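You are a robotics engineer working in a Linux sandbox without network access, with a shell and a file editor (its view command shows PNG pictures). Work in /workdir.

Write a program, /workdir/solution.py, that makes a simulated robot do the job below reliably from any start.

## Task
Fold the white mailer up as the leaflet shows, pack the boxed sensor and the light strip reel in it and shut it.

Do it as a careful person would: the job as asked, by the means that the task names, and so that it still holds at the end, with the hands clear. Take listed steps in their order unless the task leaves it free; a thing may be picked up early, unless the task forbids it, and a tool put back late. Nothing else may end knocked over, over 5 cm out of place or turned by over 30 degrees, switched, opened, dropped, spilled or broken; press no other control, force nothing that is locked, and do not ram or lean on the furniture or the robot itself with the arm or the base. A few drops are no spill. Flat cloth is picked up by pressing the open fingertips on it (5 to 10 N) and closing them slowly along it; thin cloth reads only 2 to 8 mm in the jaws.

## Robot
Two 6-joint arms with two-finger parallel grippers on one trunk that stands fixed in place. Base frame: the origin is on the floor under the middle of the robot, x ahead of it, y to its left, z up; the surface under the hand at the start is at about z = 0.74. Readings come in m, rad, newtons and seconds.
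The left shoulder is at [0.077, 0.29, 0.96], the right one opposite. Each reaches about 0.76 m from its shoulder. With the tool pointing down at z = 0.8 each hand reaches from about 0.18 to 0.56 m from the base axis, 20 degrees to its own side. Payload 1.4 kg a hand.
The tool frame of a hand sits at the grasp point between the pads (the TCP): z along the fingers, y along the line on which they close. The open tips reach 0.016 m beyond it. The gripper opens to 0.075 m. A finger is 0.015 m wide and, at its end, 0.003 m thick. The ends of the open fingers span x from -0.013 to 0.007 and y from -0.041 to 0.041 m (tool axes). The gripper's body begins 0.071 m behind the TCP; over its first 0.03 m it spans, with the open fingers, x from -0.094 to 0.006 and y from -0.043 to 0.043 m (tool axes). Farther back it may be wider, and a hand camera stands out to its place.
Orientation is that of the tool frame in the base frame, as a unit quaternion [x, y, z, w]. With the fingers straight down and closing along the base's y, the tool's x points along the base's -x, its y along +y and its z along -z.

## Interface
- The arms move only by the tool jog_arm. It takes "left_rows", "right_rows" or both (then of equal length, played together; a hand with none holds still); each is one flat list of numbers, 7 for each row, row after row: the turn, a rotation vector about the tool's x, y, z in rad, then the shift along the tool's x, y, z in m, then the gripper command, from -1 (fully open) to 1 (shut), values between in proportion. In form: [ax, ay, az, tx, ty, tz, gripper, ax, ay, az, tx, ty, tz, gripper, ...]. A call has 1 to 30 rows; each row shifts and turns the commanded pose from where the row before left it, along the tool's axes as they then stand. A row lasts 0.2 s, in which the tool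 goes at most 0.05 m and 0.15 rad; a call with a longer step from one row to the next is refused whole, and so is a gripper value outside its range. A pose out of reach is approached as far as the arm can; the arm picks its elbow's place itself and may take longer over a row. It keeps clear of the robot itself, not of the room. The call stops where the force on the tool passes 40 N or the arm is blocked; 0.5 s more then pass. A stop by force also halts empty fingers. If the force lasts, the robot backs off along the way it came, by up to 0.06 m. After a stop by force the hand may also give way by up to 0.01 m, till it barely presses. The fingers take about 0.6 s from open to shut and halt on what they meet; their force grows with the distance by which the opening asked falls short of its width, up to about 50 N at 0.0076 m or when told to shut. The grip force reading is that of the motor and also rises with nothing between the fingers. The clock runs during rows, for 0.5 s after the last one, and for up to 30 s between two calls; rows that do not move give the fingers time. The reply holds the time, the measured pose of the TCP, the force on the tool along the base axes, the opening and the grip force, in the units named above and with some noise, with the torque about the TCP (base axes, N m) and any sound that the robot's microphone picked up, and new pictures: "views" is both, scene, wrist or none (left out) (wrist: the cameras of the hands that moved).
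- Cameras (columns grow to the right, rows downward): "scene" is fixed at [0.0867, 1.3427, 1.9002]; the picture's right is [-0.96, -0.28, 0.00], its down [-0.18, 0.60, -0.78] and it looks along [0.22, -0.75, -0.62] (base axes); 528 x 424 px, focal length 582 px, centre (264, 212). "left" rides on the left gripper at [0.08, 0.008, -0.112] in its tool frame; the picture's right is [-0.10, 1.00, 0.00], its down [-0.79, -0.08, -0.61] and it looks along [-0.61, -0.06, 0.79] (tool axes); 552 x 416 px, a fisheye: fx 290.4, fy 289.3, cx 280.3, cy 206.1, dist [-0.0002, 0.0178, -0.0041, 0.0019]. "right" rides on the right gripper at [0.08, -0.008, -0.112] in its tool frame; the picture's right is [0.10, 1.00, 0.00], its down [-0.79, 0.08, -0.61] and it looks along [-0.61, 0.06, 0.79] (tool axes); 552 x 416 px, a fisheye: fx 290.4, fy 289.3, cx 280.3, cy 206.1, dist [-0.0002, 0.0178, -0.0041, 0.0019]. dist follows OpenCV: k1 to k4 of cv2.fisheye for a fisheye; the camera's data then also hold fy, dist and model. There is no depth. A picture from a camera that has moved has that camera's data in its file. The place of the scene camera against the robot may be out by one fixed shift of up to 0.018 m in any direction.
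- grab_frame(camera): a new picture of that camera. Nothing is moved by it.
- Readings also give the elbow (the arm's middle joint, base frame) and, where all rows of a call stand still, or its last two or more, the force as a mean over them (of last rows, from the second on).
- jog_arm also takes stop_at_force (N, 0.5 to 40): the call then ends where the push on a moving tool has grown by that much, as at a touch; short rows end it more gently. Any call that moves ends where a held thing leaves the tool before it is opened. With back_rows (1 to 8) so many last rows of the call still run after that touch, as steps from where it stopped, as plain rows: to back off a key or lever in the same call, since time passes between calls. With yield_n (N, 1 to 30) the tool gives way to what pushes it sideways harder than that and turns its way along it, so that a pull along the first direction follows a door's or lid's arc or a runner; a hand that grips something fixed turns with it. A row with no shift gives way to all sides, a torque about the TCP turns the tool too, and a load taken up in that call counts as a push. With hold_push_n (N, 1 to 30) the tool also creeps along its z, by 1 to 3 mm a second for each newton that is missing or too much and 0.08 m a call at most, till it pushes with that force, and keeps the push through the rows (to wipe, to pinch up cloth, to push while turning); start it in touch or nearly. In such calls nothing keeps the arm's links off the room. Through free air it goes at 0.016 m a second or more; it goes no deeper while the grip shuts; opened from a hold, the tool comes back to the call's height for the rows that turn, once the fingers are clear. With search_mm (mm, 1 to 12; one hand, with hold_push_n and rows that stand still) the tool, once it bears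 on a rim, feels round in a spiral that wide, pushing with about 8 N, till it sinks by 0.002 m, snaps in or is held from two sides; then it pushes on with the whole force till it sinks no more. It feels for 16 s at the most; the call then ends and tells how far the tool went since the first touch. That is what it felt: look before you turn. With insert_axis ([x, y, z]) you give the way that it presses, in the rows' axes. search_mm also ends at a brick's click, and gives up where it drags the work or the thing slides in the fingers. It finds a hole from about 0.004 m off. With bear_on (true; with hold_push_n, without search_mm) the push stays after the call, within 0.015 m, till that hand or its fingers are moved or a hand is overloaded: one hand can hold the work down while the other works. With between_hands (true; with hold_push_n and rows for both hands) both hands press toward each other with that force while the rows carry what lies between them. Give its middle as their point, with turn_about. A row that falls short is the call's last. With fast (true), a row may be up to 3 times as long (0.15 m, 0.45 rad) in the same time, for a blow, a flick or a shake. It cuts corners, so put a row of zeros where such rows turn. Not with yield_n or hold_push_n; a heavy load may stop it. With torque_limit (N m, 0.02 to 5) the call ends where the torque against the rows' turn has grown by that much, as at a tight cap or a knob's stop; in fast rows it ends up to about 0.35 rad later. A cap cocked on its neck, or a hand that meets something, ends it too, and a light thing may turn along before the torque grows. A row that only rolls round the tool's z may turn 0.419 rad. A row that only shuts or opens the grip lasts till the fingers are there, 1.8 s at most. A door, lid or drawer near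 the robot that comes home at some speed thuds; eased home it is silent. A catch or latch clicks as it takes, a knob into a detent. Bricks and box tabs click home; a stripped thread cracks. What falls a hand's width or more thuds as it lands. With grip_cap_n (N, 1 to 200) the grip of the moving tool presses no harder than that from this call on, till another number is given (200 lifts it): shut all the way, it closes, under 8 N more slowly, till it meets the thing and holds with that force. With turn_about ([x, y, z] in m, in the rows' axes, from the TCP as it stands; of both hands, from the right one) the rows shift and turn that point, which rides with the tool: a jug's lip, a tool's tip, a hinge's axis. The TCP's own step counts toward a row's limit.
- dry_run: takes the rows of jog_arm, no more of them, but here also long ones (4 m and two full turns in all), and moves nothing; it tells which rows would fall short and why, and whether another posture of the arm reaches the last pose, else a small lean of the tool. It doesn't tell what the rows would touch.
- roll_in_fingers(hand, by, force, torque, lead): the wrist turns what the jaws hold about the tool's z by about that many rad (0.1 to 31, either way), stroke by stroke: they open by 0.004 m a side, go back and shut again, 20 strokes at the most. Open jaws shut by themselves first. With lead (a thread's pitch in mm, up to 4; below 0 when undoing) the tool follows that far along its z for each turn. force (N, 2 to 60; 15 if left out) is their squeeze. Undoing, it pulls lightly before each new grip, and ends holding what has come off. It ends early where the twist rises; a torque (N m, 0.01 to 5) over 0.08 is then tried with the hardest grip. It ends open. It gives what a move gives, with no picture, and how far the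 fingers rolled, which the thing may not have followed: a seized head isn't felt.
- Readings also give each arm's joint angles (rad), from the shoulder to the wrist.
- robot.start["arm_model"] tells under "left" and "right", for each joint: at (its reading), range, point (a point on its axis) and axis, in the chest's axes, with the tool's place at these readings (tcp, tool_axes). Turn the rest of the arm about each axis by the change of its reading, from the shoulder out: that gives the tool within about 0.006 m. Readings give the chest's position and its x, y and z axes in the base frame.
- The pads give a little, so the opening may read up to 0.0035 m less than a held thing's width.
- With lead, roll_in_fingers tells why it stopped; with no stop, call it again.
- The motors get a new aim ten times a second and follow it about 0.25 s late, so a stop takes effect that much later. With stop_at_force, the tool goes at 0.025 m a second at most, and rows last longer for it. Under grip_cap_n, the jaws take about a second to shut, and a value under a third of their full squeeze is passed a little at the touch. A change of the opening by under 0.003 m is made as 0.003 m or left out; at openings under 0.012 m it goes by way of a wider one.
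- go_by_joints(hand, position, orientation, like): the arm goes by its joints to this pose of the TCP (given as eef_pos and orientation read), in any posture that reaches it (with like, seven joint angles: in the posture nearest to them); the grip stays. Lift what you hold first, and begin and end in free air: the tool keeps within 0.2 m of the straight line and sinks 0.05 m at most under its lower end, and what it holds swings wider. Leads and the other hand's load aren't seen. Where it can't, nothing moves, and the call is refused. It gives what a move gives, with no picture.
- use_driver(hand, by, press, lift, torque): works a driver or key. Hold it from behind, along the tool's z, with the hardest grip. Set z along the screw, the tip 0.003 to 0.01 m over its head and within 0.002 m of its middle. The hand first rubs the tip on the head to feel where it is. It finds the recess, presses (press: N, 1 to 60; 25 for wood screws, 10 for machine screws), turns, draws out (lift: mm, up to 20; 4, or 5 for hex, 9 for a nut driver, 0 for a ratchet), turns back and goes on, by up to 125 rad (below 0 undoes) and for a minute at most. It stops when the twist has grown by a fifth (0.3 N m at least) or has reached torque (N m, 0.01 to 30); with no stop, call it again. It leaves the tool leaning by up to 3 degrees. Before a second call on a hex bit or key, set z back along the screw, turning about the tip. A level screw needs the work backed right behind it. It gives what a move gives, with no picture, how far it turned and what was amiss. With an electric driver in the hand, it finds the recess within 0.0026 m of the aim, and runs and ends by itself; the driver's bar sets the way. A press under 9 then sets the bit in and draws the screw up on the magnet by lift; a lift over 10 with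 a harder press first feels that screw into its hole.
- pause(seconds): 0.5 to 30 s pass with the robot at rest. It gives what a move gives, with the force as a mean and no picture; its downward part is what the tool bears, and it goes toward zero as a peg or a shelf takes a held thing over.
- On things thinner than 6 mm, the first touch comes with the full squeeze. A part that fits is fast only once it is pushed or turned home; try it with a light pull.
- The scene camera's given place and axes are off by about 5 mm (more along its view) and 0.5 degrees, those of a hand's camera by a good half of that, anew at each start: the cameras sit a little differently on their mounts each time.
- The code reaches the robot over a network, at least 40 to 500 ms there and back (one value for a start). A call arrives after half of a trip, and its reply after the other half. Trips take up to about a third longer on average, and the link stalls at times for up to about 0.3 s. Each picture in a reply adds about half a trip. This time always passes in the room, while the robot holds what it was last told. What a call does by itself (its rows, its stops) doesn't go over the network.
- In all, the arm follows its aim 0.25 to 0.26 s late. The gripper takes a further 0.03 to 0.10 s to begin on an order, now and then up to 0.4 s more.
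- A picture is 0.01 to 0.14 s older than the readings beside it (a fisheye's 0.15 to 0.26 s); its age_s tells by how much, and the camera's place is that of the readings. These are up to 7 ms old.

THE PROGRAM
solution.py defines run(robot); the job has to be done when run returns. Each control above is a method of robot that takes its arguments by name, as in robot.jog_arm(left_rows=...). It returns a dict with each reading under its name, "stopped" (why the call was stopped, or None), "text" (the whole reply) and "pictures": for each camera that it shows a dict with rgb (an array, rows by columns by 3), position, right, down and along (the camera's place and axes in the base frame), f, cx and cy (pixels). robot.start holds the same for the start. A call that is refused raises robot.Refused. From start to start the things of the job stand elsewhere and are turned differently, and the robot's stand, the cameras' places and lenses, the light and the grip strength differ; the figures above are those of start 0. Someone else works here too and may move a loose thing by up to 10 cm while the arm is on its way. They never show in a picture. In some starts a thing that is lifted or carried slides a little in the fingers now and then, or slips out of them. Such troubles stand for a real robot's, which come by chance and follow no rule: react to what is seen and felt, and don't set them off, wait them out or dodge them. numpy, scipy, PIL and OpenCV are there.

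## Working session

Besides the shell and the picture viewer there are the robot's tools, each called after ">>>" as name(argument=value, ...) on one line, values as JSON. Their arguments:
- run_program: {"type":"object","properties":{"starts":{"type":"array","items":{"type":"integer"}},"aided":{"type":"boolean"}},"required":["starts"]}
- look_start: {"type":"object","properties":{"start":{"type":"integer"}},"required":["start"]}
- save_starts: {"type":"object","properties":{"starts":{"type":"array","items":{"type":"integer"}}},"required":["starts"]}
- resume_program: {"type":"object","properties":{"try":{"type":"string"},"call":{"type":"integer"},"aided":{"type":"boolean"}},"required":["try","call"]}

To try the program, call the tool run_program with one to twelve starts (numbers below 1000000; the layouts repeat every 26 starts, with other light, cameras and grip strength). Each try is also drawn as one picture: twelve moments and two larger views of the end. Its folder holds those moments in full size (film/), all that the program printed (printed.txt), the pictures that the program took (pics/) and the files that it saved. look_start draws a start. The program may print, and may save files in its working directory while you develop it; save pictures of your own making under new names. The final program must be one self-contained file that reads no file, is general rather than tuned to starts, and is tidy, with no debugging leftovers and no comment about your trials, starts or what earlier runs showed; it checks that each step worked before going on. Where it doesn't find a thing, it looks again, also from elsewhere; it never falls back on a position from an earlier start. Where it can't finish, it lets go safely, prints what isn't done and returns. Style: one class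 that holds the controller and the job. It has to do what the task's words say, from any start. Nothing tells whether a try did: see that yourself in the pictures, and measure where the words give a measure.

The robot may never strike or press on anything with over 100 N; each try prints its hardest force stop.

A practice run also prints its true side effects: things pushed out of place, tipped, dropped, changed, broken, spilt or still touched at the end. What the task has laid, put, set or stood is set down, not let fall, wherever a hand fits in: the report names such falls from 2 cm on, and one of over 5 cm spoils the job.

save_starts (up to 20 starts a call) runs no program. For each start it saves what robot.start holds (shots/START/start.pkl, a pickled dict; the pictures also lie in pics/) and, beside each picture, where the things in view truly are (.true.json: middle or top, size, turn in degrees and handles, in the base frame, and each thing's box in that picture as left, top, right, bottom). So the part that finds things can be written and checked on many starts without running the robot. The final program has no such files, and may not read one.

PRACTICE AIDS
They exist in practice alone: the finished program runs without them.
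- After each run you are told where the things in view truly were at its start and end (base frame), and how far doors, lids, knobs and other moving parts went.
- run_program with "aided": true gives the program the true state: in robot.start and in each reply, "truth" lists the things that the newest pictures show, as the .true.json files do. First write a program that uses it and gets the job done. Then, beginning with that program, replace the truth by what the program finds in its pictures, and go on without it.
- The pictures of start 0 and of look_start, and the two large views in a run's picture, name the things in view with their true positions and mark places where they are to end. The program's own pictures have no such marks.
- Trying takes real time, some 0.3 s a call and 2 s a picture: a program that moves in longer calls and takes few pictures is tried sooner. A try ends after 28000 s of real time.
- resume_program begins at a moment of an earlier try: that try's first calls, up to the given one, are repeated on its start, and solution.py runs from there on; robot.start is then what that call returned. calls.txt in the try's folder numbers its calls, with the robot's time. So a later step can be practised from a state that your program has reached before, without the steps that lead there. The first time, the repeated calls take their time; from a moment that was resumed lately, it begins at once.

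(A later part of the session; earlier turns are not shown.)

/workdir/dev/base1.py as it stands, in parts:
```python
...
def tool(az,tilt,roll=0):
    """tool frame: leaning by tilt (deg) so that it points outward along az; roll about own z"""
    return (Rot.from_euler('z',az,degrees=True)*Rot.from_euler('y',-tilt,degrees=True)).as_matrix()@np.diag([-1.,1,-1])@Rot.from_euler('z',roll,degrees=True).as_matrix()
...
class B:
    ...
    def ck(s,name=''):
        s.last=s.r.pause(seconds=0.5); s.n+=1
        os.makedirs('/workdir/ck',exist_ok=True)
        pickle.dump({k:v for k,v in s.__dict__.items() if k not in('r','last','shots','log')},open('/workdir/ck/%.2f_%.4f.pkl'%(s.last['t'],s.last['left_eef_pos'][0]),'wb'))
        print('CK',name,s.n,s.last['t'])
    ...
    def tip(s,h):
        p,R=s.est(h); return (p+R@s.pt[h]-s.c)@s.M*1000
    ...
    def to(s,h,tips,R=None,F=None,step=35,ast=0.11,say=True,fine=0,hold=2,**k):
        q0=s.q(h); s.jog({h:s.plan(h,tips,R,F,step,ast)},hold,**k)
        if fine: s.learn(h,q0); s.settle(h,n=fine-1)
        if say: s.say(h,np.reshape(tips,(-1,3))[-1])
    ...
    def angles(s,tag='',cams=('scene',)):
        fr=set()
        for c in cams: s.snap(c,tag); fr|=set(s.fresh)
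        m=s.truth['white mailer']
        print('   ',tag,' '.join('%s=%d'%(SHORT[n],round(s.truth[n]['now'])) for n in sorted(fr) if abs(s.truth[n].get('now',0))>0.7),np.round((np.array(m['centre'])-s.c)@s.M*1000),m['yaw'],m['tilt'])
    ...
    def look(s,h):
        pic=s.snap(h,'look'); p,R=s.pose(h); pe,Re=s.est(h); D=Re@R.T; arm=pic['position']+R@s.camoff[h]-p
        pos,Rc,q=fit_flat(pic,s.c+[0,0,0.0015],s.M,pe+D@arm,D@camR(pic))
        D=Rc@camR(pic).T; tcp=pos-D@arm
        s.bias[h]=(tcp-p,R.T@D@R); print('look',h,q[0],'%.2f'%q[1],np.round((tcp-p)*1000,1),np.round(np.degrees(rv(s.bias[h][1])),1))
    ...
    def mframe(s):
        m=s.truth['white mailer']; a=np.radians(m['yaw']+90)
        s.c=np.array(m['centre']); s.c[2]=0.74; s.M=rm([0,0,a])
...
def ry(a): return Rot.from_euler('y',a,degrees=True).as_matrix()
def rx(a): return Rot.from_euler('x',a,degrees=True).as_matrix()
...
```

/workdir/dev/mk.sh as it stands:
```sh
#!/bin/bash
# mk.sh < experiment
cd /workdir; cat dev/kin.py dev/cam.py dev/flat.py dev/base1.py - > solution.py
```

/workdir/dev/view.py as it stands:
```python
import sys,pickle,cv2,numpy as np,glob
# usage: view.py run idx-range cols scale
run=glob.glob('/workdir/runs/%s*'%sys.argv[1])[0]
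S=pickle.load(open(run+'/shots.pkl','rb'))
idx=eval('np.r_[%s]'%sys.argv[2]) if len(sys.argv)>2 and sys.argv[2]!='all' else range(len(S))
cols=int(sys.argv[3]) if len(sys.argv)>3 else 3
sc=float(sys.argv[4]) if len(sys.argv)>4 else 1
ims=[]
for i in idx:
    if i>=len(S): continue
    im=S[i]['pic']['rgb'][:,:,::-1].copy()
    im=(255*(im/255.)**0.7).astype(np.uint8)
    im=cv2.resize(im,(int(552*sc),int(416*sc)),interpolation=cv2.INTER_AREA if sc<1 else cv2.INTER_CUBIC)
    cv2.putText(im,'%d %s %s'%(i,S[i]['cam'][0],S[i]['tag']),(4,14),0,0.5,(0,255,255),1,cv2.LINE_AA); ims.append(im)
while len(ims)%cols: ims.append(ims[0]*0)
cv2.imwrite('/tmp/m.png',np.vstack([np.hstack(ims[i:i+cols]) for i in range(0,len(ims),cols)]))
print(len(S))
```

>>> resume_program(try="012_start0", call=47, aided=true)

```text
start 0: the program ran to its end; ended at 108 s after 26 calls; force stops 0; side effects: kit mailer is still touched; picture: runs/013_start0/film.png
truly, at the start (base frame, m): white mailer middle [0.457, 0.024, 0.741], turned -88.0 degrees; boxed sensor middle [0.363, 0.357, 0.749], turned 161.0 degrees; white mailer inside top [0.461, 0.024, 0.743], turned -88.0 degrees; light strip reel middle [0.363, -0.216, 0.748], turned 54.0 degrees; white mailer left front ear middle [0.366, 0.135, 0.741], turned to -0.0 degrees (shut 90.0, open 0.0); white mailer front wall middle [0.369, 0.02, 0.741], turned to 0.0 degrees (shut 90.0, open 0.0); white mailer left outer wall middle [0.452, 0.148, 0.741], turned to -0.0 degrees (shut 90.0, open 0.0); white mailer left wall top middle [0.451, 0.183, 0.741], turned to 0.0 degrees (shut 90.0, open 0.0); white mailer left inner wall middle [0.449, 0.218, 0.741], turned to 0.0 degrees (shut 90.0, open 0.0); white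 mailer left back ear middle [0.539, 0.142, 0.741], turned to 0.0 degrees (shut 90.0, open 0.0); white mailer right front ear middle [0.375, -0.095, 0.741], turned to -0.0 degrees (shut 90.0, open 0.0); white mailer back wall middle [0.545, 0.027, 0.741], turned to -0.0 degrees (shut 90.0, open 0.0); white mailer right outer wall middle [0.462, -0.101, 0.741], turned to -0.0 degrees (shut 90.0, open 0.0); white mailer right wall top middle [0.463, -0.136, 0.741], turned to 0.0 degrees (shut 90.0, open 0.0); white mailer left lid wing middle [0.628, 0.136, 0.741], turned to 0.0 degrees (shut 90.0, open 0.0); white mailer right back ear middle [0.548, -0.088, 0.741], turned to 0.0 degrees (shut 90.0, open 0.0)
truly, at the end (base frame, m): white mailer middle [0.459, 0.025, 0.741], turned -88.0 degrees; boxed sensor middle [0.363, 0.357, 0.749], turned 161.0 degrees; white mailer inside top [0.463, 0.025, 0.743], turned -88.0 degrees; light strip reel middle [0.363, -0.216, 0.748], turned 54.0 degrees; white mailer right outer wall middle [0.464, -0.1, 0.741], turned to 0.0 degrees (shut 90.0, open 0.0); white mailer left front ear middle [0.368, 0.137, 0.742], turned to -0.0 degrees (shut 90.0, open 0.0); white mailer front wall middle [0.371, 0.022, 0.742], turned to 1.0 degrees (shut 90.0, open 0.0); white mailer right back ear middle [0.55, -0.087, 0.742], turned to 0.0 degrees (shut 90.0, open 0.0); white mailer right wall top middle [0.465, -0.135, 0.742], turned to -0.0 degrees (shut 90.0, open 0.0); white mailer back wall middle [0.547, 0.028, 0.741], turned to 0.0 degrees (shut 90.0, open 0.0); white mailer left outer wall middle [0.454, 0.15, 0.742], turned to -0.0 degrees (shut 90.0, open 0.0); white mailer right front ear middle [0.377, -0.093, 0.742], turned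 to 0.0 degrees (shut 90.0, open 0.0); white mailer right inner wall middle [0.466, -0.169, 0.742], turned to -0.0 degrees (shut 90.0, open 0.0); white mailer left wall top middle [0.453, 0.185, 0.742], turned to -0.0 degrees (shut 90.0, open 0.0); white mailer right lid wing middle [0.638, -0.074, 0.742], turned to 0.0 degrees (shut 90.0, open 0.0); white mailer left inner wall middle [0.452, 0.219, 0.742], turned to -0.0 degrees (shut 90.0, open 0.0)
truly, parts that move: white mailer left front ear turns from 90 (shut) to 0 (open) degrees: -0 at the start, -0 to -0 on the way, -0 at the end; white mailer front wall turns from 90 (shut) to 0 (open) degrees: 0 at the start, 0 to 2.9 on the way, 1 at the end; white mailer left outer wall turns from 90 (shut) to 0 (open) degrees: -0 at the start, -0 to -0 on the way, -0 at the end; white mailer left wall top turns from 90 (shut) to 0 (open) degrees: 0 at the start, 0 to 0 on the way, -0 at the end; white mailer left inner wall turns from 90 (shut) to 0 (open) degrees: 0 at the start, 0 to 0 on the way, -0 at the end; white mailer left back ear turns from 90 (shut) to 0 (open) degrees: 0 at the start, 0 to 0 on the way, 0 at the end; white mailer right front ear turns from 90 (shut) to 0 (open) degrees: -0 at the start, -0 to -0 on the way, 0 at the end; white mailer back wall turns from 90 (shut) to 0 (open) degrees: -0 at the start, -0 to -0 on the way, 0 at the end
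/workdir/ck/68.40_0.3548.pkl
l [-120   60   40] tip [-117.9   60.7   40.9] F [ 1.5 -2.5 -0.6] 
r [ 20 -65  20] tip [ 14.9 -67.   12.9] F [ 0.8 -0.9 -2.2] 
r [ 35 -75  15] tip [ 33.5 -74.1  12.6] F [-0.3  0.8  2. ] 
r [ 35 -75   5] tip [ 31.9 -74.3   9. ] F [-2.7 -1.  13.2] 
[0.9848 0.     0.1736]
l [-128   65   20] tip [-128.1   65.8   20.8] F [-1.3  2.3  0.3] g75.1
look left 176 0.26 [2.7 5.8 1.2] [0.1 2.3 1.2]
l [-125   65    5] tip [-124.    64.1    5.2] F [-0.3  0.5  0.1] g75.1
l [-125   65    0] tip [-124.4   63.5    2.1] F [0.  1.3 5.6] g74.9
CK  60 90.0
l [-119   65    0] tip [-122.8   65.1    2.1] F [-3.6  1.3  3.4] g75.1
l [-110   65    0] tip [-121.7   65.8    2.2] F [-4.4  2.   3.1] g75.1
l [-100   65    0] tip [-118.1   66.4    1.9] F [-5.   1.4  2.7] g75.1
    push  [1. 1. 1.] -88.0 0
l [-100   65    3] tip [-115.9   66.4    3.2] F [-2.4 -0.3 -0.2] g75.1
    z3  [1. 1. 1.] -88.0 0
l [-100   65    7] tip [-115.7   66.6    3.7] F [-2.8 -0.2 -1.1] g75.1
    z7  [2. 1. 1.] -88.0 0
l [-100   65   12] tip [-115.4   66.6    7.3] F [-1.4 -0.8 -2.6] g75.1
    z12 F=3 [2. 1. 1.] -88.0 0
l [-100   65   20] tip [-103.6   67.2   18.2] F [-1.1 -0.2 -1.5] g75.1
    z20 F=1 [2. 1. 1.] -88.0 0
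CK  73 108.2
```

```bash
cd /workdir; cat >> dev/view.py <<'E'
E
python3 dev/view.py 013 1,3,4,5 2 1.2
```

```text
6
```

View /tmp/m.png

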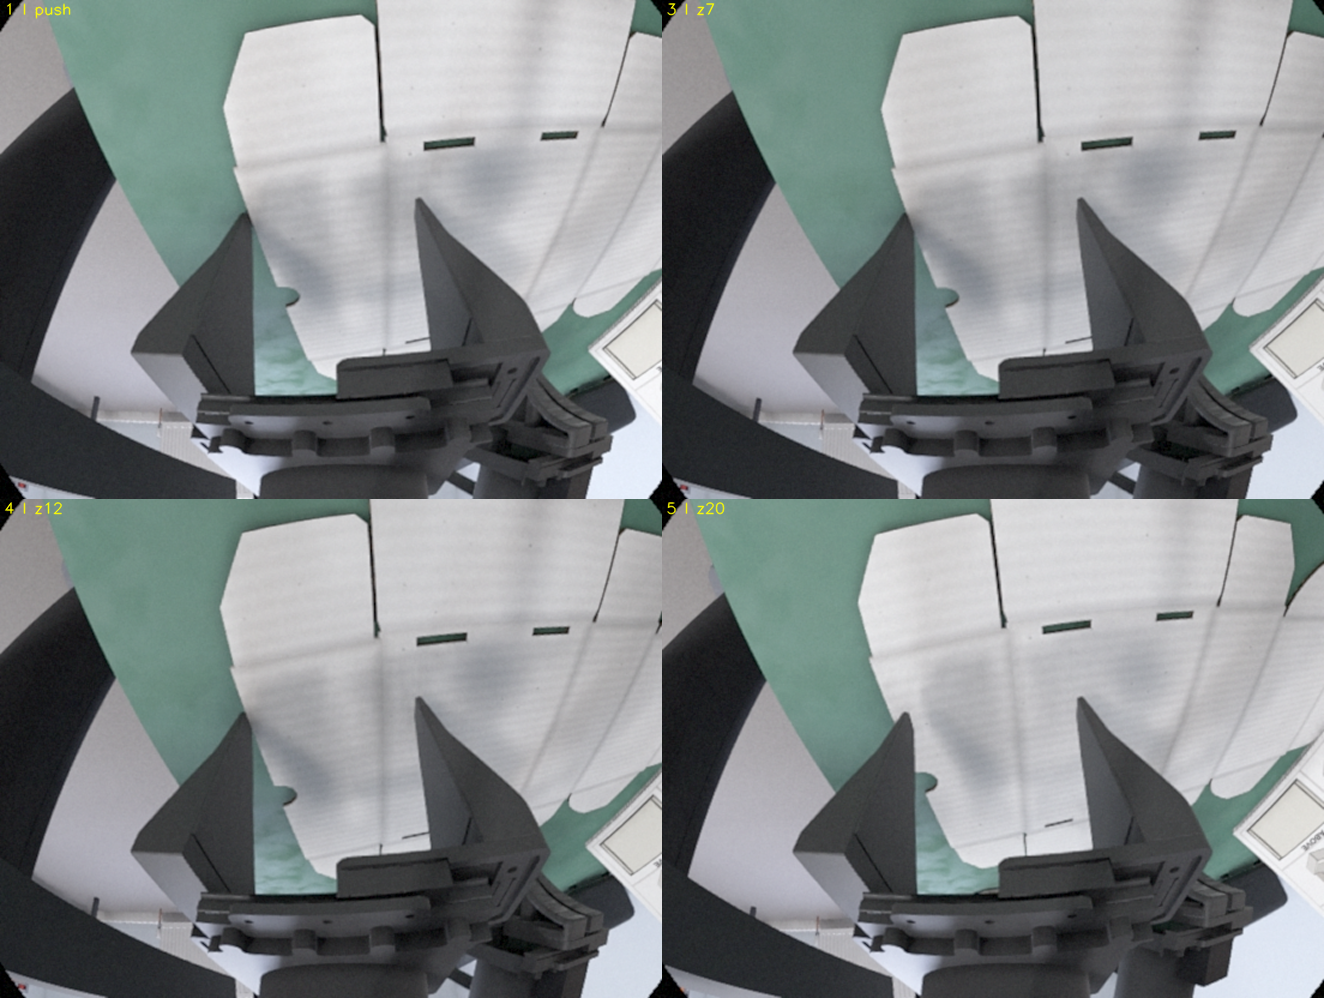

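```bash
cd /workdir; dev/mk.sh <<'E'
def exp(b):
    for lean,pre in ((10,35),(25,20),(40,15)):
        print('---',lean,pre)
        b.to('left',[-128,65,25],ry(-lean)@tool(-90,5),fine=2,say=False); b.look('left')
        b.to('left',[-124,65,5],fine=3,say=False)
        b.to('left',[-124,65,0],step=2)
        b.to('left',[-119+pre,65,0.5],step=3)
        for z in (7,12,20):
            b.to('left',[-119+pre,65,z],step=2); b.angles('z%d'%z,('left',))
        if b.truth['front wall']['now']>8: break
    b.ck()
E
```

```text
(no output)
```

>>> resume_program(try="013_start0", call=73, aided=true)

```text
start 0: the program ran to its end; ended at 176 s after 43 calls; force stops 0; side effects: kit mailer is still touched; picture: runs/014_start0/film.png
truly, at the start (base frame, m): white mailer middle [0.457, 0.024, 0.741], turned -88.0 degrees; boxed sensor middle [0.363, 0.357, 0.749], turned 161.0 degrees; white mailer inside top [0.461, 0.024, 0.743], turned -88.0 degrees; light strip reel middle [0.363, -0.216, 0.748], turned 54.0 degrees; white mailer left front ear middle [0.366, 0.135, 0.741], turned to -0.0 degrees (shut 90.0, open 0.0); white mailer front wall middle [0.369, 0.02, 0.741], turned to 0.0 degrees (shut 90.0, open 0.0); white mailer left outer wall middle [0.452, 0.148, 0.741], turned to -0.0 degrees (shut 90.0, open 0.0); white mailer left wall top middle [0.451, 0.183, 0.741], turned to 0.0 degrees (shut 90.0, open 0.0); white mailer left inner wall middle [0.449, 0.218, 0.741], turned to 0.0 degrees (shut 90.0, open 0.0); white mailer left back ear middle [0.539, 0.142, 0.741], turned to 0.0 degrees (shut 90.0, open 0.0); white mailer right front ear middle [0.375, -0.095, 0.741], turned to -0.0 degrees (shut 90.0, open 0.0);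 white mailer back wall middle [0.545, 0.027, 0.741], turned to -0.0 degrees (shut 90.0, open 0.0); white mailer right outer wall middle [0.462, -0.101, 0.741], turned to -0.0 degrees (shut 90.0, open 0.0); white mailer right wall top middle [0.463, -0.136, 0.741], turned to 0.0 degrees (shut 90.0, open 0.0); white mailer left lid wing middle [0.628, 0.136, 0.741], turned to 0.0 degrees (shut 90.0, open 0.0); white mailer right back ear middle [0.548, -0.088, 0.741], turned to 0.0 degrees (shut 90.0, open 0.0)
truly, at the end (base frame, m): white mailer middle [0.471, 0.03, 0.741], turned -94.0 degrees; boxed sensor middle [0.363, 0.357, 0.749], turned 161.0 degrees; white mailer inside top [0.475, 0.03, 0.743], turned -94.0 degrees; light strip reel middle [0.363, -0.216, 0.748], turned 54.0 degrees; white mailer right outer wall middle [0.461, -0.095, 0.742], turned to 0.0 degrees (shut 90.0, open 0.0); white mailer right back ear middle [0.548, -0.091, 0.742], turned to 0.0 degrees (shut 90.0, open 0.0); white mailer left front ear middle [0.393, 0.151, 0.742], turned to 0.0 degrees (shut 90.0, open 0.0); white mailer front wall middle [0.384, 0.037, 0.742], turned to -0.0 degrees (shut 90.0, open 0.0); white mailer right wall top middle [0.459, -0.13, 0.742], turned to -0.0 degrees (shut 90.0, open 0.0); white mailer back wall middle [0.559, 0.023, 0.741], turned to 0.0 degrees (shut 90.0, open 0.0); white mailer right front ear middle [0.376, -0.078, 0.742], turned to 0.0 degrees (shut 90.0, open 0.0); white mailer right inner wall middle [0.456, -0.164, 0.742], turned to -0.0 degrees (shut 90.0, open 0.0); white mailer left outer wall middle [0.481, 0.154, 0.742], turned to 0.0 degrees (shut 90.0, open 0.0); white mailer left wall top middle [0.483, 0.189, 0.742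], turned to -0.0 degrees (shut 90.0, open 0.0); white mailer right lid wing middle [0.637, -0.089, 0.742], turned to 0.0 degrees (shut 90.0, open 0.0); white mailer lid middle [0.645, 0.016, 0.742], turned to 0.0 degrees (shut 90.0, open 0.0)
truly, parts that move: white mailer left front ear turns from 90 (shut) to 0 (open) degrees: -0 at the start, -0 to -0 on the way, 0 at the end; white mailer front wall turns from 90 (shut) to 0 (open) degrees: 0 at the start, 0 to 2.9 on the way, -0 at the end; white mailer left outer wall turns from 90 (shut) to 0 (open) degrees: -0 at the start, -0 to -0 on the way, 0 at the end; white mailer left wall top turns from 90 (shut) to 0 (open) degrees: 0 at the start, 0 to 0 on the way, -0 at the end; white mailer left inner wall turns from 90 (shut) to 0 (open) degrees: 0 at the start, 0 to 0 on the way, 0 at the end; white mailer left back ear turns from 90 (shut) to 0 (open) degrees: 0 at the start, 0 to 0 on the way, 0 at the end; white mailer right front ear turns from 90 (shut) to 0 (open) degrees: -0 at the start, -0 to -0 on the way, 0 at the end; white mailer back wall turns from 90 (shut) to 0 (open) degrees: -0 at the start, -0 to -0 on the way, 0 at the end
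/workdir/ck/108.20_0.3832.pkl
--- 10 35
look left 166 0.24 [ 1.9  4.7 -0.1] [-0.3  2.5  1.2]
l [-124   65    0] tip [-123.6   64.3    1.9] F [-0.3 -0.2  0.8] g75.1
l [-84  65   0] tip [-109.3   70.6    0.2] F [-5.4  1.4  0.9] g75.1
l [-84  65   7] tip [-90.3  69.2   8. ] F [-0.4  0.7 -1.2] g75.1
    z7  [8. 3. 1.] -91.0 0
l [-84  65  12] tip [-85.1  64.3  11.6] F [ 0.2  0.4 -1.2] g75.1
    z12  [8. 3. 1.] -91.0 0
l [-84  65  20] tip [-82.7  63.2  21.6] F [ 0.2 -0.7 -1.4] g75.1
    z20  [8. 3. 1.] -91.0 0
--- 25 20
look left 232 0.35 [-8.1 -4.9  0.4] [-0.7  3.3 -1.1]
l [-124   65    0] tip [-122.6   64.8    1.9] F [-2.6 -1.   4.1] g74.9
l [-99  65   0] tip [-121.2   65.9    1.1] F [-8.1  0.8  8.2] g75.1
l [-99  65   7] tip [-112.4   70.8    4.1] F [-2.3 -0.9 -1. ] g75.1
    z7  [10.  4.  1.] -92.0 0
l [-99  65  12] tip [-102.9   70.2   11.2] F [-0.8 -0.9 -1.8] g75.1
    z12  [11.  5.  1.] -93.0 0
l [-99  65  20] tip [-100.    64.3   20.1] F [ 0.5 -0.  -1.4] g75.1
    z20  [11.  5.  1.] -93.0 0
--- 40 15
look left 247 0.29 [-12.3  -8.3  -0.1] [-0.7  5.1 -1.9]
l [-124   65    0] tip [-122.9   64.8    2.8] F [-3.  -0.1  5.8] g74.9
l [-104   65    0] tip [-121.3   66.     1.9] F [-12.9   1.4  14.5] g75.1
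l [-104   65    7] tip [-111.5   73.3    4.6] F [-2.6  1.2  0. ] g75.1
    z7  [14.  6.  1.] -94.0 0
l [-104   65   12] tip [-109.    69.7    9.4] F [-0.5  0.1 -2.6] g75.1
    z12  [14.  6.  1.] -94.0 0
l [-104   65   20] tip [-104.9   65.3   18.2] F [ 0.3 -0.1 -2.2] g75.1
    z20  [14.  6.  1.] -94.0 0
CK  116 175.9
```

```bash
cd /workdir; dev/mk.sh <<'E'
def exp(b):
    b.to('left',[-100,100,60],tool(-45,5),say=False)
    b.to('right',[30,-70,25],F=[0,0,0],say=False)
    b.angles('',('right',)); b.mframe()
    b.to('right',[0,-60,15],tool(50,20),fine=2); b.look('right'); b.to('right',[0,-60,10],fine=2); b.to('right',[0,-60,5],F=[0,0,-10])
    b.pt['left']=np.array([0.003,0.0375,0.016])
    b.to('left',[0,230,30],rx(-20)@tool(0,0),fine=2); b.look('left')
    b.to('left',[0,229,6],fine=3,say=False)
    b.to('left',[0,229,0],step=2)
    b.ck()
    for lean,pre in ((20,20),(20,35),(40,15)):
        print('---',lean,pre)
        b.to('left',[0,232,20],rx(-lean)@tool(0,0),fine=2,say=False); b.look('left')
        b.to('left',[0,229,6],fine=3,say=False)
        b.to('left',[0,229,0],step=2)
        b.to('left',[0,223-pre,0.5],step=3)
        for z in (5,10,15,25):
            b.to('left',[0,223-pre,z],step=2); b.angles('z%d'%z,('left',))
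        if abs(b.truth['left inner wall']['centre'][2]-0.741)>0.005: break
    b.ck()
E
```

```text
(no output)
```

>>> resume_program(try="014_start0", call=116, aided=true)

```text
start 0: the program ran to its end; ended at 228 s after 33 calls; force stops 0; side effects: kit mailer is still touched; kit mailer left inner is still touched; picture: runs/015_start0/film.png
truly, at the start (base frame, m): white mailer middle [0.457, 0.024, 0.741], turned -88.0 degrees; boxed sensor middle [0.363, 0.357, 0.749], turned 161.0 degrees; white mailer inside top [0.461, 0.024, 0.743], turned -88.0 degrees; light strip reel middle [0.363, -0.216, 0.748], turned 54.0 degrees; white mailer left front ear middle [0.366, 0.135, 0.741], turned to -0.0 degrees (shut 90.0, open 0.0); white mailer front wall middle [0.369, 0.02, 0.741], turned to 0.0 degrees (shut 90.0, open 0.0); white mailer left outer wall middle [0.452, 0.148, 0.741], turned to -0.0 degrees (shut 90.0, open 0.0); white mailer left wall top middle [0.451, 0.183, 0.741], turned to 0.0 degrees (shut 90.0, open 0.0); white mailer left inner wall middle [0.449, 0.218, 0.741], turned to 0.0 degrees (shut 90.0, open 0.0); white mailer left back ear middle [0.539, 0.142, 0.741], turned to 0.0 degrees (shut 90.0, open 0.0); white mailer right front ear middle [0.375, -0.095, 0.741], turned to -0.0 degrees (shut 90.0, open 0.0); white mailer back wall middle [0.545, 0.027, 0.741], turned to -0.0 degrees (shut 90.0, open 0.0); white mailer right outer wall middle [0.462, -0.101, 0.741], turned to -0.0 degrees (shut 90.0, open 0.0); white mailer right wall top middle [0.463, -0.136, 0.741], turned to 0.0 degrees (shut 90.0, open 0.0); white mailer left lid wing middle [0.628, 0.136, 0.741], turned to 0.0 degrees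 (shut 90.0, open 0.0); white mailer right back ear middle [0.548, -0.088, 0.741], turned to 0.0 degrees (shut 90.0, open 0.0)
truly, at the end (base frame, m): white mailer middle [0.47, 0.029, 0.741], turned -95.0 degrees; boxed sensor middle [0.363, 0.357, 0.749], turned 161.0 degrees; white mailer inside top [0.474, 0.029, 0.743], turned -95.0 degrees; light strip reel middle [0.363, -0.216, 0.748], turned 54.0 degrees; white mailer left inner wall middle [0.486, 0.222, 0.755], turned to 3.1 degrees (shut 90.0, open 0.0); white mailer left wall top middle [0.483, 0.188, 0.748], turned to 3.5 degrees (shut 90.0, open 0.0); white mailer right outer wall middle [0.46, -0.095, 0.742], turned to 0.0 degrees (shut 90.0, open 0.0); white mailer left outer wall middle [0.48, 0.154, 0.744], turned to 5.3 degrees (shut 90.0, open 0.0); white mailer right front ear middle [0.375, -0.079, 0.742], turned to 0.0 degrees (shut 90.0, open 0.0); white mailer right wall top middle [0.458, -0.13, 0.742], turned to -0.0 degrees (shut 90.0, open 0.0); white mailer front wall middle [0.383, 0.036, 0.742], turned to 0.0 degrees (shut 90.0, open 0.0); white mailer right back ear middle [0.548, -0.092, 0.742], turned to 0.0 degrees (shut 90.0, open 0.0); white mailer back wall middle [0.558, 0.022, 0.741], turned to -0.0 degrees (shut 90.0, open 0.0); white mailer left back ear middle [0.566, 0.137, 0.742], turned to 0.0 degrees (shut 90.0, open 0.0); white mailer left front ear middle [0.393, 0.151, 0.742], turned to 0.0 degrees (shut 90.0, open 0.0); white mailer right inner wall middle [0.455, -0.164, 0.742], turned to -0.0 degrees (shut 90.0, open 0.0)
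truly, parts that move: white mailer left front ear turns from 90 (shut) to 0 (open) degrees: -0 at the start, -0 to -0 on the way, 0 at the end; white mailer front wall turns from 90 (shut) to 0 (open) degrees: 0 at the start, 0 to 1 on the way, 0 at the end; white mailer left outer wall turns from 90 (shut) to 0 (open) degrees: -0 at the start, -0 to 5.3 on the way, 5.3 at the end; white mailer left wall top turns from 90 (shut) to 0 (open) degrees: 0 at the start, 0 to 3.5 on the way, 3.5 at the end; white mailer left inner wall turns from 90 (shut) to 0 (open) degrees: 0 at the start, 0 to 3.1 on the way, 3.1 at the end; white mailer left back ear turns from 90 (shut) to 0 (open) degrees: 0 at the start, 0 to 0 on the way, 0 at the end; white mailer right front ear turns from 90 (shut) to 0 (open) degrees: -0 at the start, -0 to -0 on the way, 0 at the end; white mailer back wall turns from 90 (shut) to 0 (open) degrees: -0 at the start, -0 to -0 on the way, -0 at the end
/workdir/ck/175.90_0.3807.pkl
      [13.  5.  2.] -95.0 0
r [  0 -60  15] tip [  0.6 -59.6  13.3] F [-0.8 -0.8 -0.9] 
look right 230 0.24 [ 1.5 -9.9 -4.4] [ 1.4  3.6 -0.7]
r [  0 -60  10] tip [  0.2 -58.9  10. ] F [ 2.7  1.7 -0.3] 
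r [  0 -60   5] tip [ -4.5 -62.6   2.5] F [-1.3 -0.2 12.7] 
l [  0 230  30] tip [ -0.6 230.5  30.5] F [-4.   0.   0.7] g75.1
look left 253 0.33 [2.3 0.3 0.3] [-1.7  2.2  1. ]
l [  0 229   0] tip [  1.  229.7   2.2] F [-0.6  0.3  3.8] g74.9
CK  133 203.5
--- 20 20
look left 259 0.31 [ 1.9 -0.4 -1.2] [-1.8  2.2  0.9]
l [  0 229   0] tip [  0.2 229.1   0.8] F [-3.1  0.2  2.6] g74.9
l [  0 203   0] tip [  1.7 221.1   2.4] F [ 2.7  2.8 -0.7] g75.1
l [  0 203   5] tip [  1.6 220.8   4.4] F [-0.3  3.9 -0.9] g75.1
    z5  [0. 0. 1.] -95.0 0
l [  0 203  10] tip [  1.4 221.    8.3] F [ 0.7  3.4 -1.4] g75.1
    z10 Lo=2 [0. 0. 1.] -95.0 0
l [  0 203  15] tip [  1.1 220.5  12.8] F [-0.3  2.6 -1.4] g75.1
    z15 Li=1 Lo=3 Lt=2 [0. 0. 1.] -95.0 0
l [  0 203  25] tip [  0.9 219.5  21.9] F [ 0.   1.9 -0.8] g75.1
    z25 Li=3 Lo=5 Lt=3 [0. 0. 1.] -95.0 0
CK  149 227.4
```

```bash
cd /workdir; dev/mk.sh <<'E'
def exp(b):
    b.to('left',[0,195,40],step=3); b.angles('40',('left',))
    b.to('left',[0,180,60],step=3); b.angles('60',('left',))
    b.to('left',[0,160,75],step=3); b.angles('75',('left',))
    b.to('left',[[0,200,50],[0,235,30],[0,240,15]],step=8); b.angles('free',('left',))
    b.last=b.r.pause(seconds=10); b.n+=1; b.angles('later',('left',))
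    b.ck()
    for a in (40,60,80,100,120):
        pts=[[0,93+105*np.cos(t),105*np.sin(t)] for t in np.radians(np.arange(3,a+1,5))]
        R=[rx(-35)@tool(0,0)]*len(pts)
        b.to('left',pts,R,step=10); b.angles('at %d'%a,('scene',))
        b.to('left',pts[::-1]+[[0,235,8]],R+R[:1],step=20,say=False); b.angles('free',('left',))
    b.ck()
E
```

```text
(no output)
```

>>> resume_program(try="015_start0", call=149, aided=true)

```text
start 0: the program ran to its end; ended at 308 s after 32 calls; force stops 0; side effects: kit mailer is still touched; picture: runs/016_start0/film.png
truly, at the start (base frame, m): white mailer middle [0.457, 0.024, 0.741], turned -88.0 degrees; boxed sensor middle [0.363, 0.357, 0.749], turned 161.0 degrees; white mailer inside top [0.461, 0.024, 0.743], turned -88.0 degrees; light strip reel middle [0.363, -0.216, 0.748], turned 54.0 degrees; white mailer left front ear middle [0.366, 0.135, 0.741], turned to -0.0 degrees (shut 90.0, open 0.0); white mailer front wall middle [0.369, 0.02, 0.741], turned to 0.0 degrees (shut 90.0, open 0.0); white mailer left outer wall middle [0.452, 0.148, 0.741], turned to -0.0 degrees (shut 90.0, open 0.0); white mailer left wall top middle [0.451, 0.183, 0.741], turned to 0.0 degrees (shut 90.0, open 0.0); white mailer left inner wall middle [0.449, 0.218, 0.741], turned to 0.0 degrees (shut 90.0, open 0.0); white mailer left back ear middle [0.539, 0.142, 0.741], turned to 0.0 degrees (shut 90.0, open 0.0); white mailer right front ear middle [0.375, -0.095, 0.741], turned to -0.0 degrees (shut 90.0, open 0.0); white mailer back wall middle [0.545, 0.027, 0.741], turned to -0.0 degrees (shut 90.0, open 0.0); white mailer right outer wall middle [0.462, -0.101, 0.741], turned to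 -0.0 degrees (shut 90.0, open 0.0); white mailer right wall top middle [0.463, -0.136, 0.741], turned to 0.0 degrees (shut 90.0, open 0.0); white mailer left lid wing middle [0.628, 0.136, 0.741], turned to 0.0 degrees (shut 90.0, open 0.0); white mailer right back ear middle [0.548, -0.088, 0.741], turned to 0.0 degrees (shut 90.0, open 0.0)
truly, at the end (base frame, m): white mailer middle [0.47, 0.029, 0.741], turned -94.0 degrees; boxed sensor middle [0.363, 0.357, 0.749], turned 161.0 degrees; white mailer inside top [0.474, 0.029, 0.743], turned -94.0 degrees; light strip reel middle [0.363, -0.216, 0.748], turned 54.0 degrees; white mailer right outer wall middle [0.461, -0.096, 0.742], turned to 0.0 degrees (shut 90.0, open 0.0); white mailer right front ear middle [0.375, -0.079, 0.741], turned to 0.0 degrees (shut 90.0, open 0.0); white mailer right wall top middle [0.458, -0.13, 0.742], turned to -0.0 degrees (shut 90.0, open 0.0); white mailer front wall middle [0.383, 0.036, 0.741], turned to 0.0 degrees (shut 90.0, open 0.0); white mailer right back ear middle [0.548, -0.092, 0.742], turned to 0.0 degrees (shut 90.0, open 0.0); white mailer back wall middle [0.558, 0.022, 0.741], turned to -0.0 degrees (shut 90.0, open 0.0); white mailer right inner wall middle [0.455, -0.164, 0.742], turned to -0.0 degrees (shut 90.0, open 0.0); white mailer left outer wall middle [0.48, 0.154, 0.742], turned to 0.0 degrees (shut 90.0, open 0.0); white mailer left back ear middle [0.566, 0.137, 0.742], turned to 0.0 degrees (shut 90.0, open 0.0); white mailer left front ear middle [0.393, 0.15, 0.742], turned to 0.0 degrees (shut 90.0, open 0.0); white mailer left wall top middle [0.483, 0.188, 0.742], turned to -0.1 degrees (shut 90.0, open 0.0); white mailer right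 lid wing middle [0.637, -0.09, 0.742], turned to 0.0 degrees (shut 90.0, open 0.0)
truly, parts that move: white mailer left front ear turns from 90 (shut) to 0 (open) degrees: -0 at the start, -0 to -0 on the way, 0 at the end; white mailer front wall turns from 90 (shut) to 0 (open) degrees: 0 at the start, 0 to 0 on the way, 0 at the end; white mailer left outer wall turns from 90 (shut) to 0 (open) degrees: -0 at the start, -0 to 12.7 on the way, 0 at the end; white mailer left wall top turns from 90 (shut) to 0 (open) degrees: 0 at the start, -0.1 to 14.4 on the way, -0.1 at the end; white mailer left inner wall turns from 90 (shut) to 0 (open) degrees: 0 at the start, 0 to 13.6 on the way, 0.1 at the end; white mailer left back ear turns from 90 (shut) to 0 (open) degrees: 0 at the start, 0 to 0 on the way, 0 at the end; white mailer right front ear turns from 90 (shut) to 0 (open) degrees: -0 at the start, -0 to -0 on the way, 0 at the end; white mailer back wall turns from 90 (shut) to 0 (open) degrees: -0 at the start, -0 to -0 on the way, -0 at the end
/workdir/ck/227.40_0.4887.pkl
l [  0 195  40] tip [  1.4 214.7  37.8] F [-0.2  3.  -0.9] g75.1
    40 Li=8 Lo=8 Lt=8 [0. 0. 1.] -95.0 0
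l [  0 180  60] tip [  1.4 203.5  59.4] F [-0.4  4.  -0.2] g75.1
    60 Li=14 Lo=13 Lt=14 [0. 0. 1.] -95.0 0
l [  0 160  75] tip [  0.9 163.7  73.1] F [ 0.   0.7 -0.8] g75.1
    75 Lo=1 [0. 0. 1.] -95.0 0
l [  0 240  15] tip [  3.6 240.   16.4] F [ 0.5 -0.9  0.7] g75.1
    free Lo=1 [0. 0. 1.] -95.0 0
    later Lo=1 [0. 0. 1.] -95.0 0
CK  160 255.5
l [  0 176  65] tip [  0.9 178.7  64.3] F [-0.3  0.3 -1.7] g75.1
    at 40 Lo=1 [0. 0. 1.] -95.0 0
    free  [0. 0. 1.] -95.0 0
l [  0 149  89] tip [  1.1 149.4  89. ] F [ 0.7 -0.5 -2.2] g75.1
    at 60  [0. 0. 1.] -95.0 0
    free  [0. 0. 1.] -94.0 0
l [  0 115 103] tip [  3.7 115.5 106.8] F [ 1.4  0.9 -0.3] g75.1
    at 80  [0. 0. 1.] -94.0 0
    free  [0. 0. 1.] -94.0 0
l [  0  78 104] tip [  3.6  77.6 106.7] F [-1.2  0.6  0.9] g75.1
    at 100  [0. 0. 1.] -94.0 0
    free  [0. 0. 1.] -94.0 0
l [ 0 44 93] tip [ 4.  42.2 95.7] F [-0.6 -0.8  1.1] g75.1
    at 120  [0. 0. 1.] -94.0 0
   !! ['left hand out of reach, approached as far as the arm can: row 1 (row 1: the arm would meet the other arm; short by 0.017 m and 0.035 rad)']
    free  [0. 0. 1.] -94.0 0
CK  181 307.6
```

```bash
cd /workdir; dev/mk.sh <<'E'
def edge(b):
    a=np.radians(np.cumsum([b.truth['left '+n]['now'] for n in ('outer wall','wall top','inner wall')]))
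    return np.array([0,93.2+np.cos(a)@[63,6.9,60.4],1.5+np.sin(a)@[63,6.9,60.4]]),a[-1]
def exp(b):
    b.angles('',('left',)); last=0
    for i in range(16):
        e,a=edge(b); d=np.array([0,np.cos(a),np.sin(a)]); n=np.array([0,-d[2],d[1]]); print('edge',e.round(1),np.degrees(a).round())
        if a<last-0.1: break
        last=a
        t=b.tip('left'); w=t+12*n+[0,-14,0]-3*d
        b.to('left',w,rx(-20+min(np.degrees(a)*0.6,35))@tool(0,0),step=3,hold=1); b.angles('',('left',))
        if b.truth['left outer wall']['now']>70: break
    b.ck()
E
```

```text
(no output)
```

>>> resume_program(try="015_start0", call=149, aided=true)

```text
start 0: the program ran to its end; ended at 234 s after 6 calls; force stops 0; side effects: kit mailer is still touched; picture: runs/017_start0/film.png
truly, at the start (base frame, m): white mailer middle [0.457, 0.024, 0.741], turned -88.0 degrees; boxed sensor middle [0.363, 0.357, 0.749], turned 161.0 degrees; white mailer inside top [0.461, 0.024, 0.743], turned -88.0 degrees; light strip reel middle [0.363, -0.216, 0.748], turned 54.0 degrees; white mailer left front ear middle [0.366, 0.135, 0.741], turned to -0.0 degrees (shut 90.0, open 0.0); white mailer front wall middle [0.369, 0.02, 0.741], turned to 0.0 degrees (shut 90.0, open 0.0); white mailer left outer wall middle [0.452, 0.148, 0.741], turned to -0.0 degrees (shut 90.0, open 0.0); white mailer left wall top middle [0.451, 0.183, 0.741], turned to 0.0 degrees (shut 90.0, open 0.0); white mailer left inner wall middle [0.449, 0.218, 0.741], turned to 0.0 degrees (shut 90.0, open 0.0); white mailer left back ear middle [0.539, 0.142, 0.741], turned to 0.0 degrees (shut 90.0, open 0.0); white mailer right front ear middle [0.375, -0.095, 0.741], turned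 to -0.0 degrees (shut 90.0, open 0.0); white mailer back wall middle [0.545, 0.027, 0.741], turned to -0.0 degrees (shut 90.0, open 0.0); white mailer right outer wall middle [0.462, -0.101, 0.741], turned to -0.0 degrees (shut 90.0, open 0.0); white mailer right wall top middle [0.463, -0.136, 0.741], turned to 0.0 degrees (shut 90.0, open 0.0); white mailer left lid wing middle [0.628, 0.136, 0.741], turned to 0.0 degrees (shut 90.0, open 0.0); white mailer right back ear middle [0.548, -0.088, 0.741], turned to 0.0 degrees (shut 90.0, open 0.0)
truly, at the end (base frame, m): white mailer middle [0.47, 0.029, 0.741], turned -95.0 degrees; boxed sensor middle [0.363, 0.357, 0.749], turned 161.0 degrees; white mailer inside top [0.474, 0.029, 0.743], turned -95.0 degrees; light strip reel middle [0.363, -0.216, 0.748], turned 54.0 degrees; white mailer left wall top middle [0.483, 0.188, 0.742], turned to -0.3 degrees (shut 90.0, open 0.0); white mailer right outer wall middle [0.461, -0.095, 0.742], turned to 0.0 degrees (shut 90.0, open 0.0); white mailer left inner wall middle [0.486, 0.223, 0.742], turned to -0.1 degrees (shut 90.0, open 0.0); white mailer left outer wall middle [0.48, 0.154, 0.742], turned to 0.2 degrees (shut 90.0, open 0.0); white mailer right front ear middle [0.375, -0.079, 0.742], turned to 0.0 degrees (shut 90.0, open 0.0); white mailer right wall top middle [0.458, -0.13, 0.742], turned to -0.0 degrees (shut 90.0, open 0.0); white mailer front wall middle [0.383, 0.036, 0.742], turned to 0.0 degrees (shut 90.0, open 0.0); white mailer right back ear middle [0.548, -0.092, 0.742], turned to 0.0 degrees (shut 90.0, open 0.0); white mailer back wall middle [0.558, 0.022, 0.742], turned to 0.0 degrees (shut 90.0, open 0.0); white mailer left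 back ear middle [0.566, 0.137, 0.742], turned to 0.0 degrees (shut 90.0, open 0.0); white mailer left front ear middle [0.393, 0.151, 0.742], turned to 0.0 degrees (shut 90.0, open 0.0); white mailer right inner wall middle [0.455, -0.164, 0.742], turned to -0.0 degrees (shut 90.0, open 0.0)
truly, parts that move: white mailer left front ear turns from 90 (shut) to 0 (open) degrees: -0 at the start, -0 to -0 on the way, 0 at the end; white mailer front wall turns from 90 (shut) to 0 (open) degrees: 0 at the start, 0 to 0 on the way, 0 at the end; white mailer left outer wall turns from 90 (shut) to 0 (open) degrees: -0 at the start, -0 to 8.4 on the way, 0.2 at the end; white mailer left wall top turns from 90 (shut) to 0 (open) degrees: 0 at the start, -0.3 to 6.1 on the way, -0.3 at the end; white mailer left inner wall turns from 90 (shut) to 0 (open) degrees: 0 at the start, -0.1 to 5.5 on the way, -0.1 at the end; white mailer left back ear turns from 90 (shut) to 0 (open) degrees: 0 at the start, 0 to 0 on the way, 0 at the end; white mailer right front ear turns from 90 (shut) to 0 (open) degrees: -0 at the start, -0 to -0 on the way, 0 at the end; white mailer back wall turns from 90 (shut) to 0 (open) degrees: -0 at the start, -0 to -0 on the way, 0 at the end
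/workdir/ck/227.40_0.4887.pkl
     Li=3 Lo=5 Lt=4 [0. 0. 1.] -95.0 0
edge [  0.  221.9  20.8] 12.0
l [  1 200  33] tip [  1.4 216.3  33.8] F [-0.7  1.6 -1.2] g75.1
     Li=6 Lo=8 Lt=6 [0. 0. 1.] -95.0 0
edge [  0.  219.   33.1] 20.0
l [  1 195  44] tip [  1.9 200.1  43.9] F [-0.1  0.4 -1.6] g75.1
      [0. 0. 1.] -95.0 0
edge [  0.  223.5   1.5] -0.0
CK  155 234.2
```

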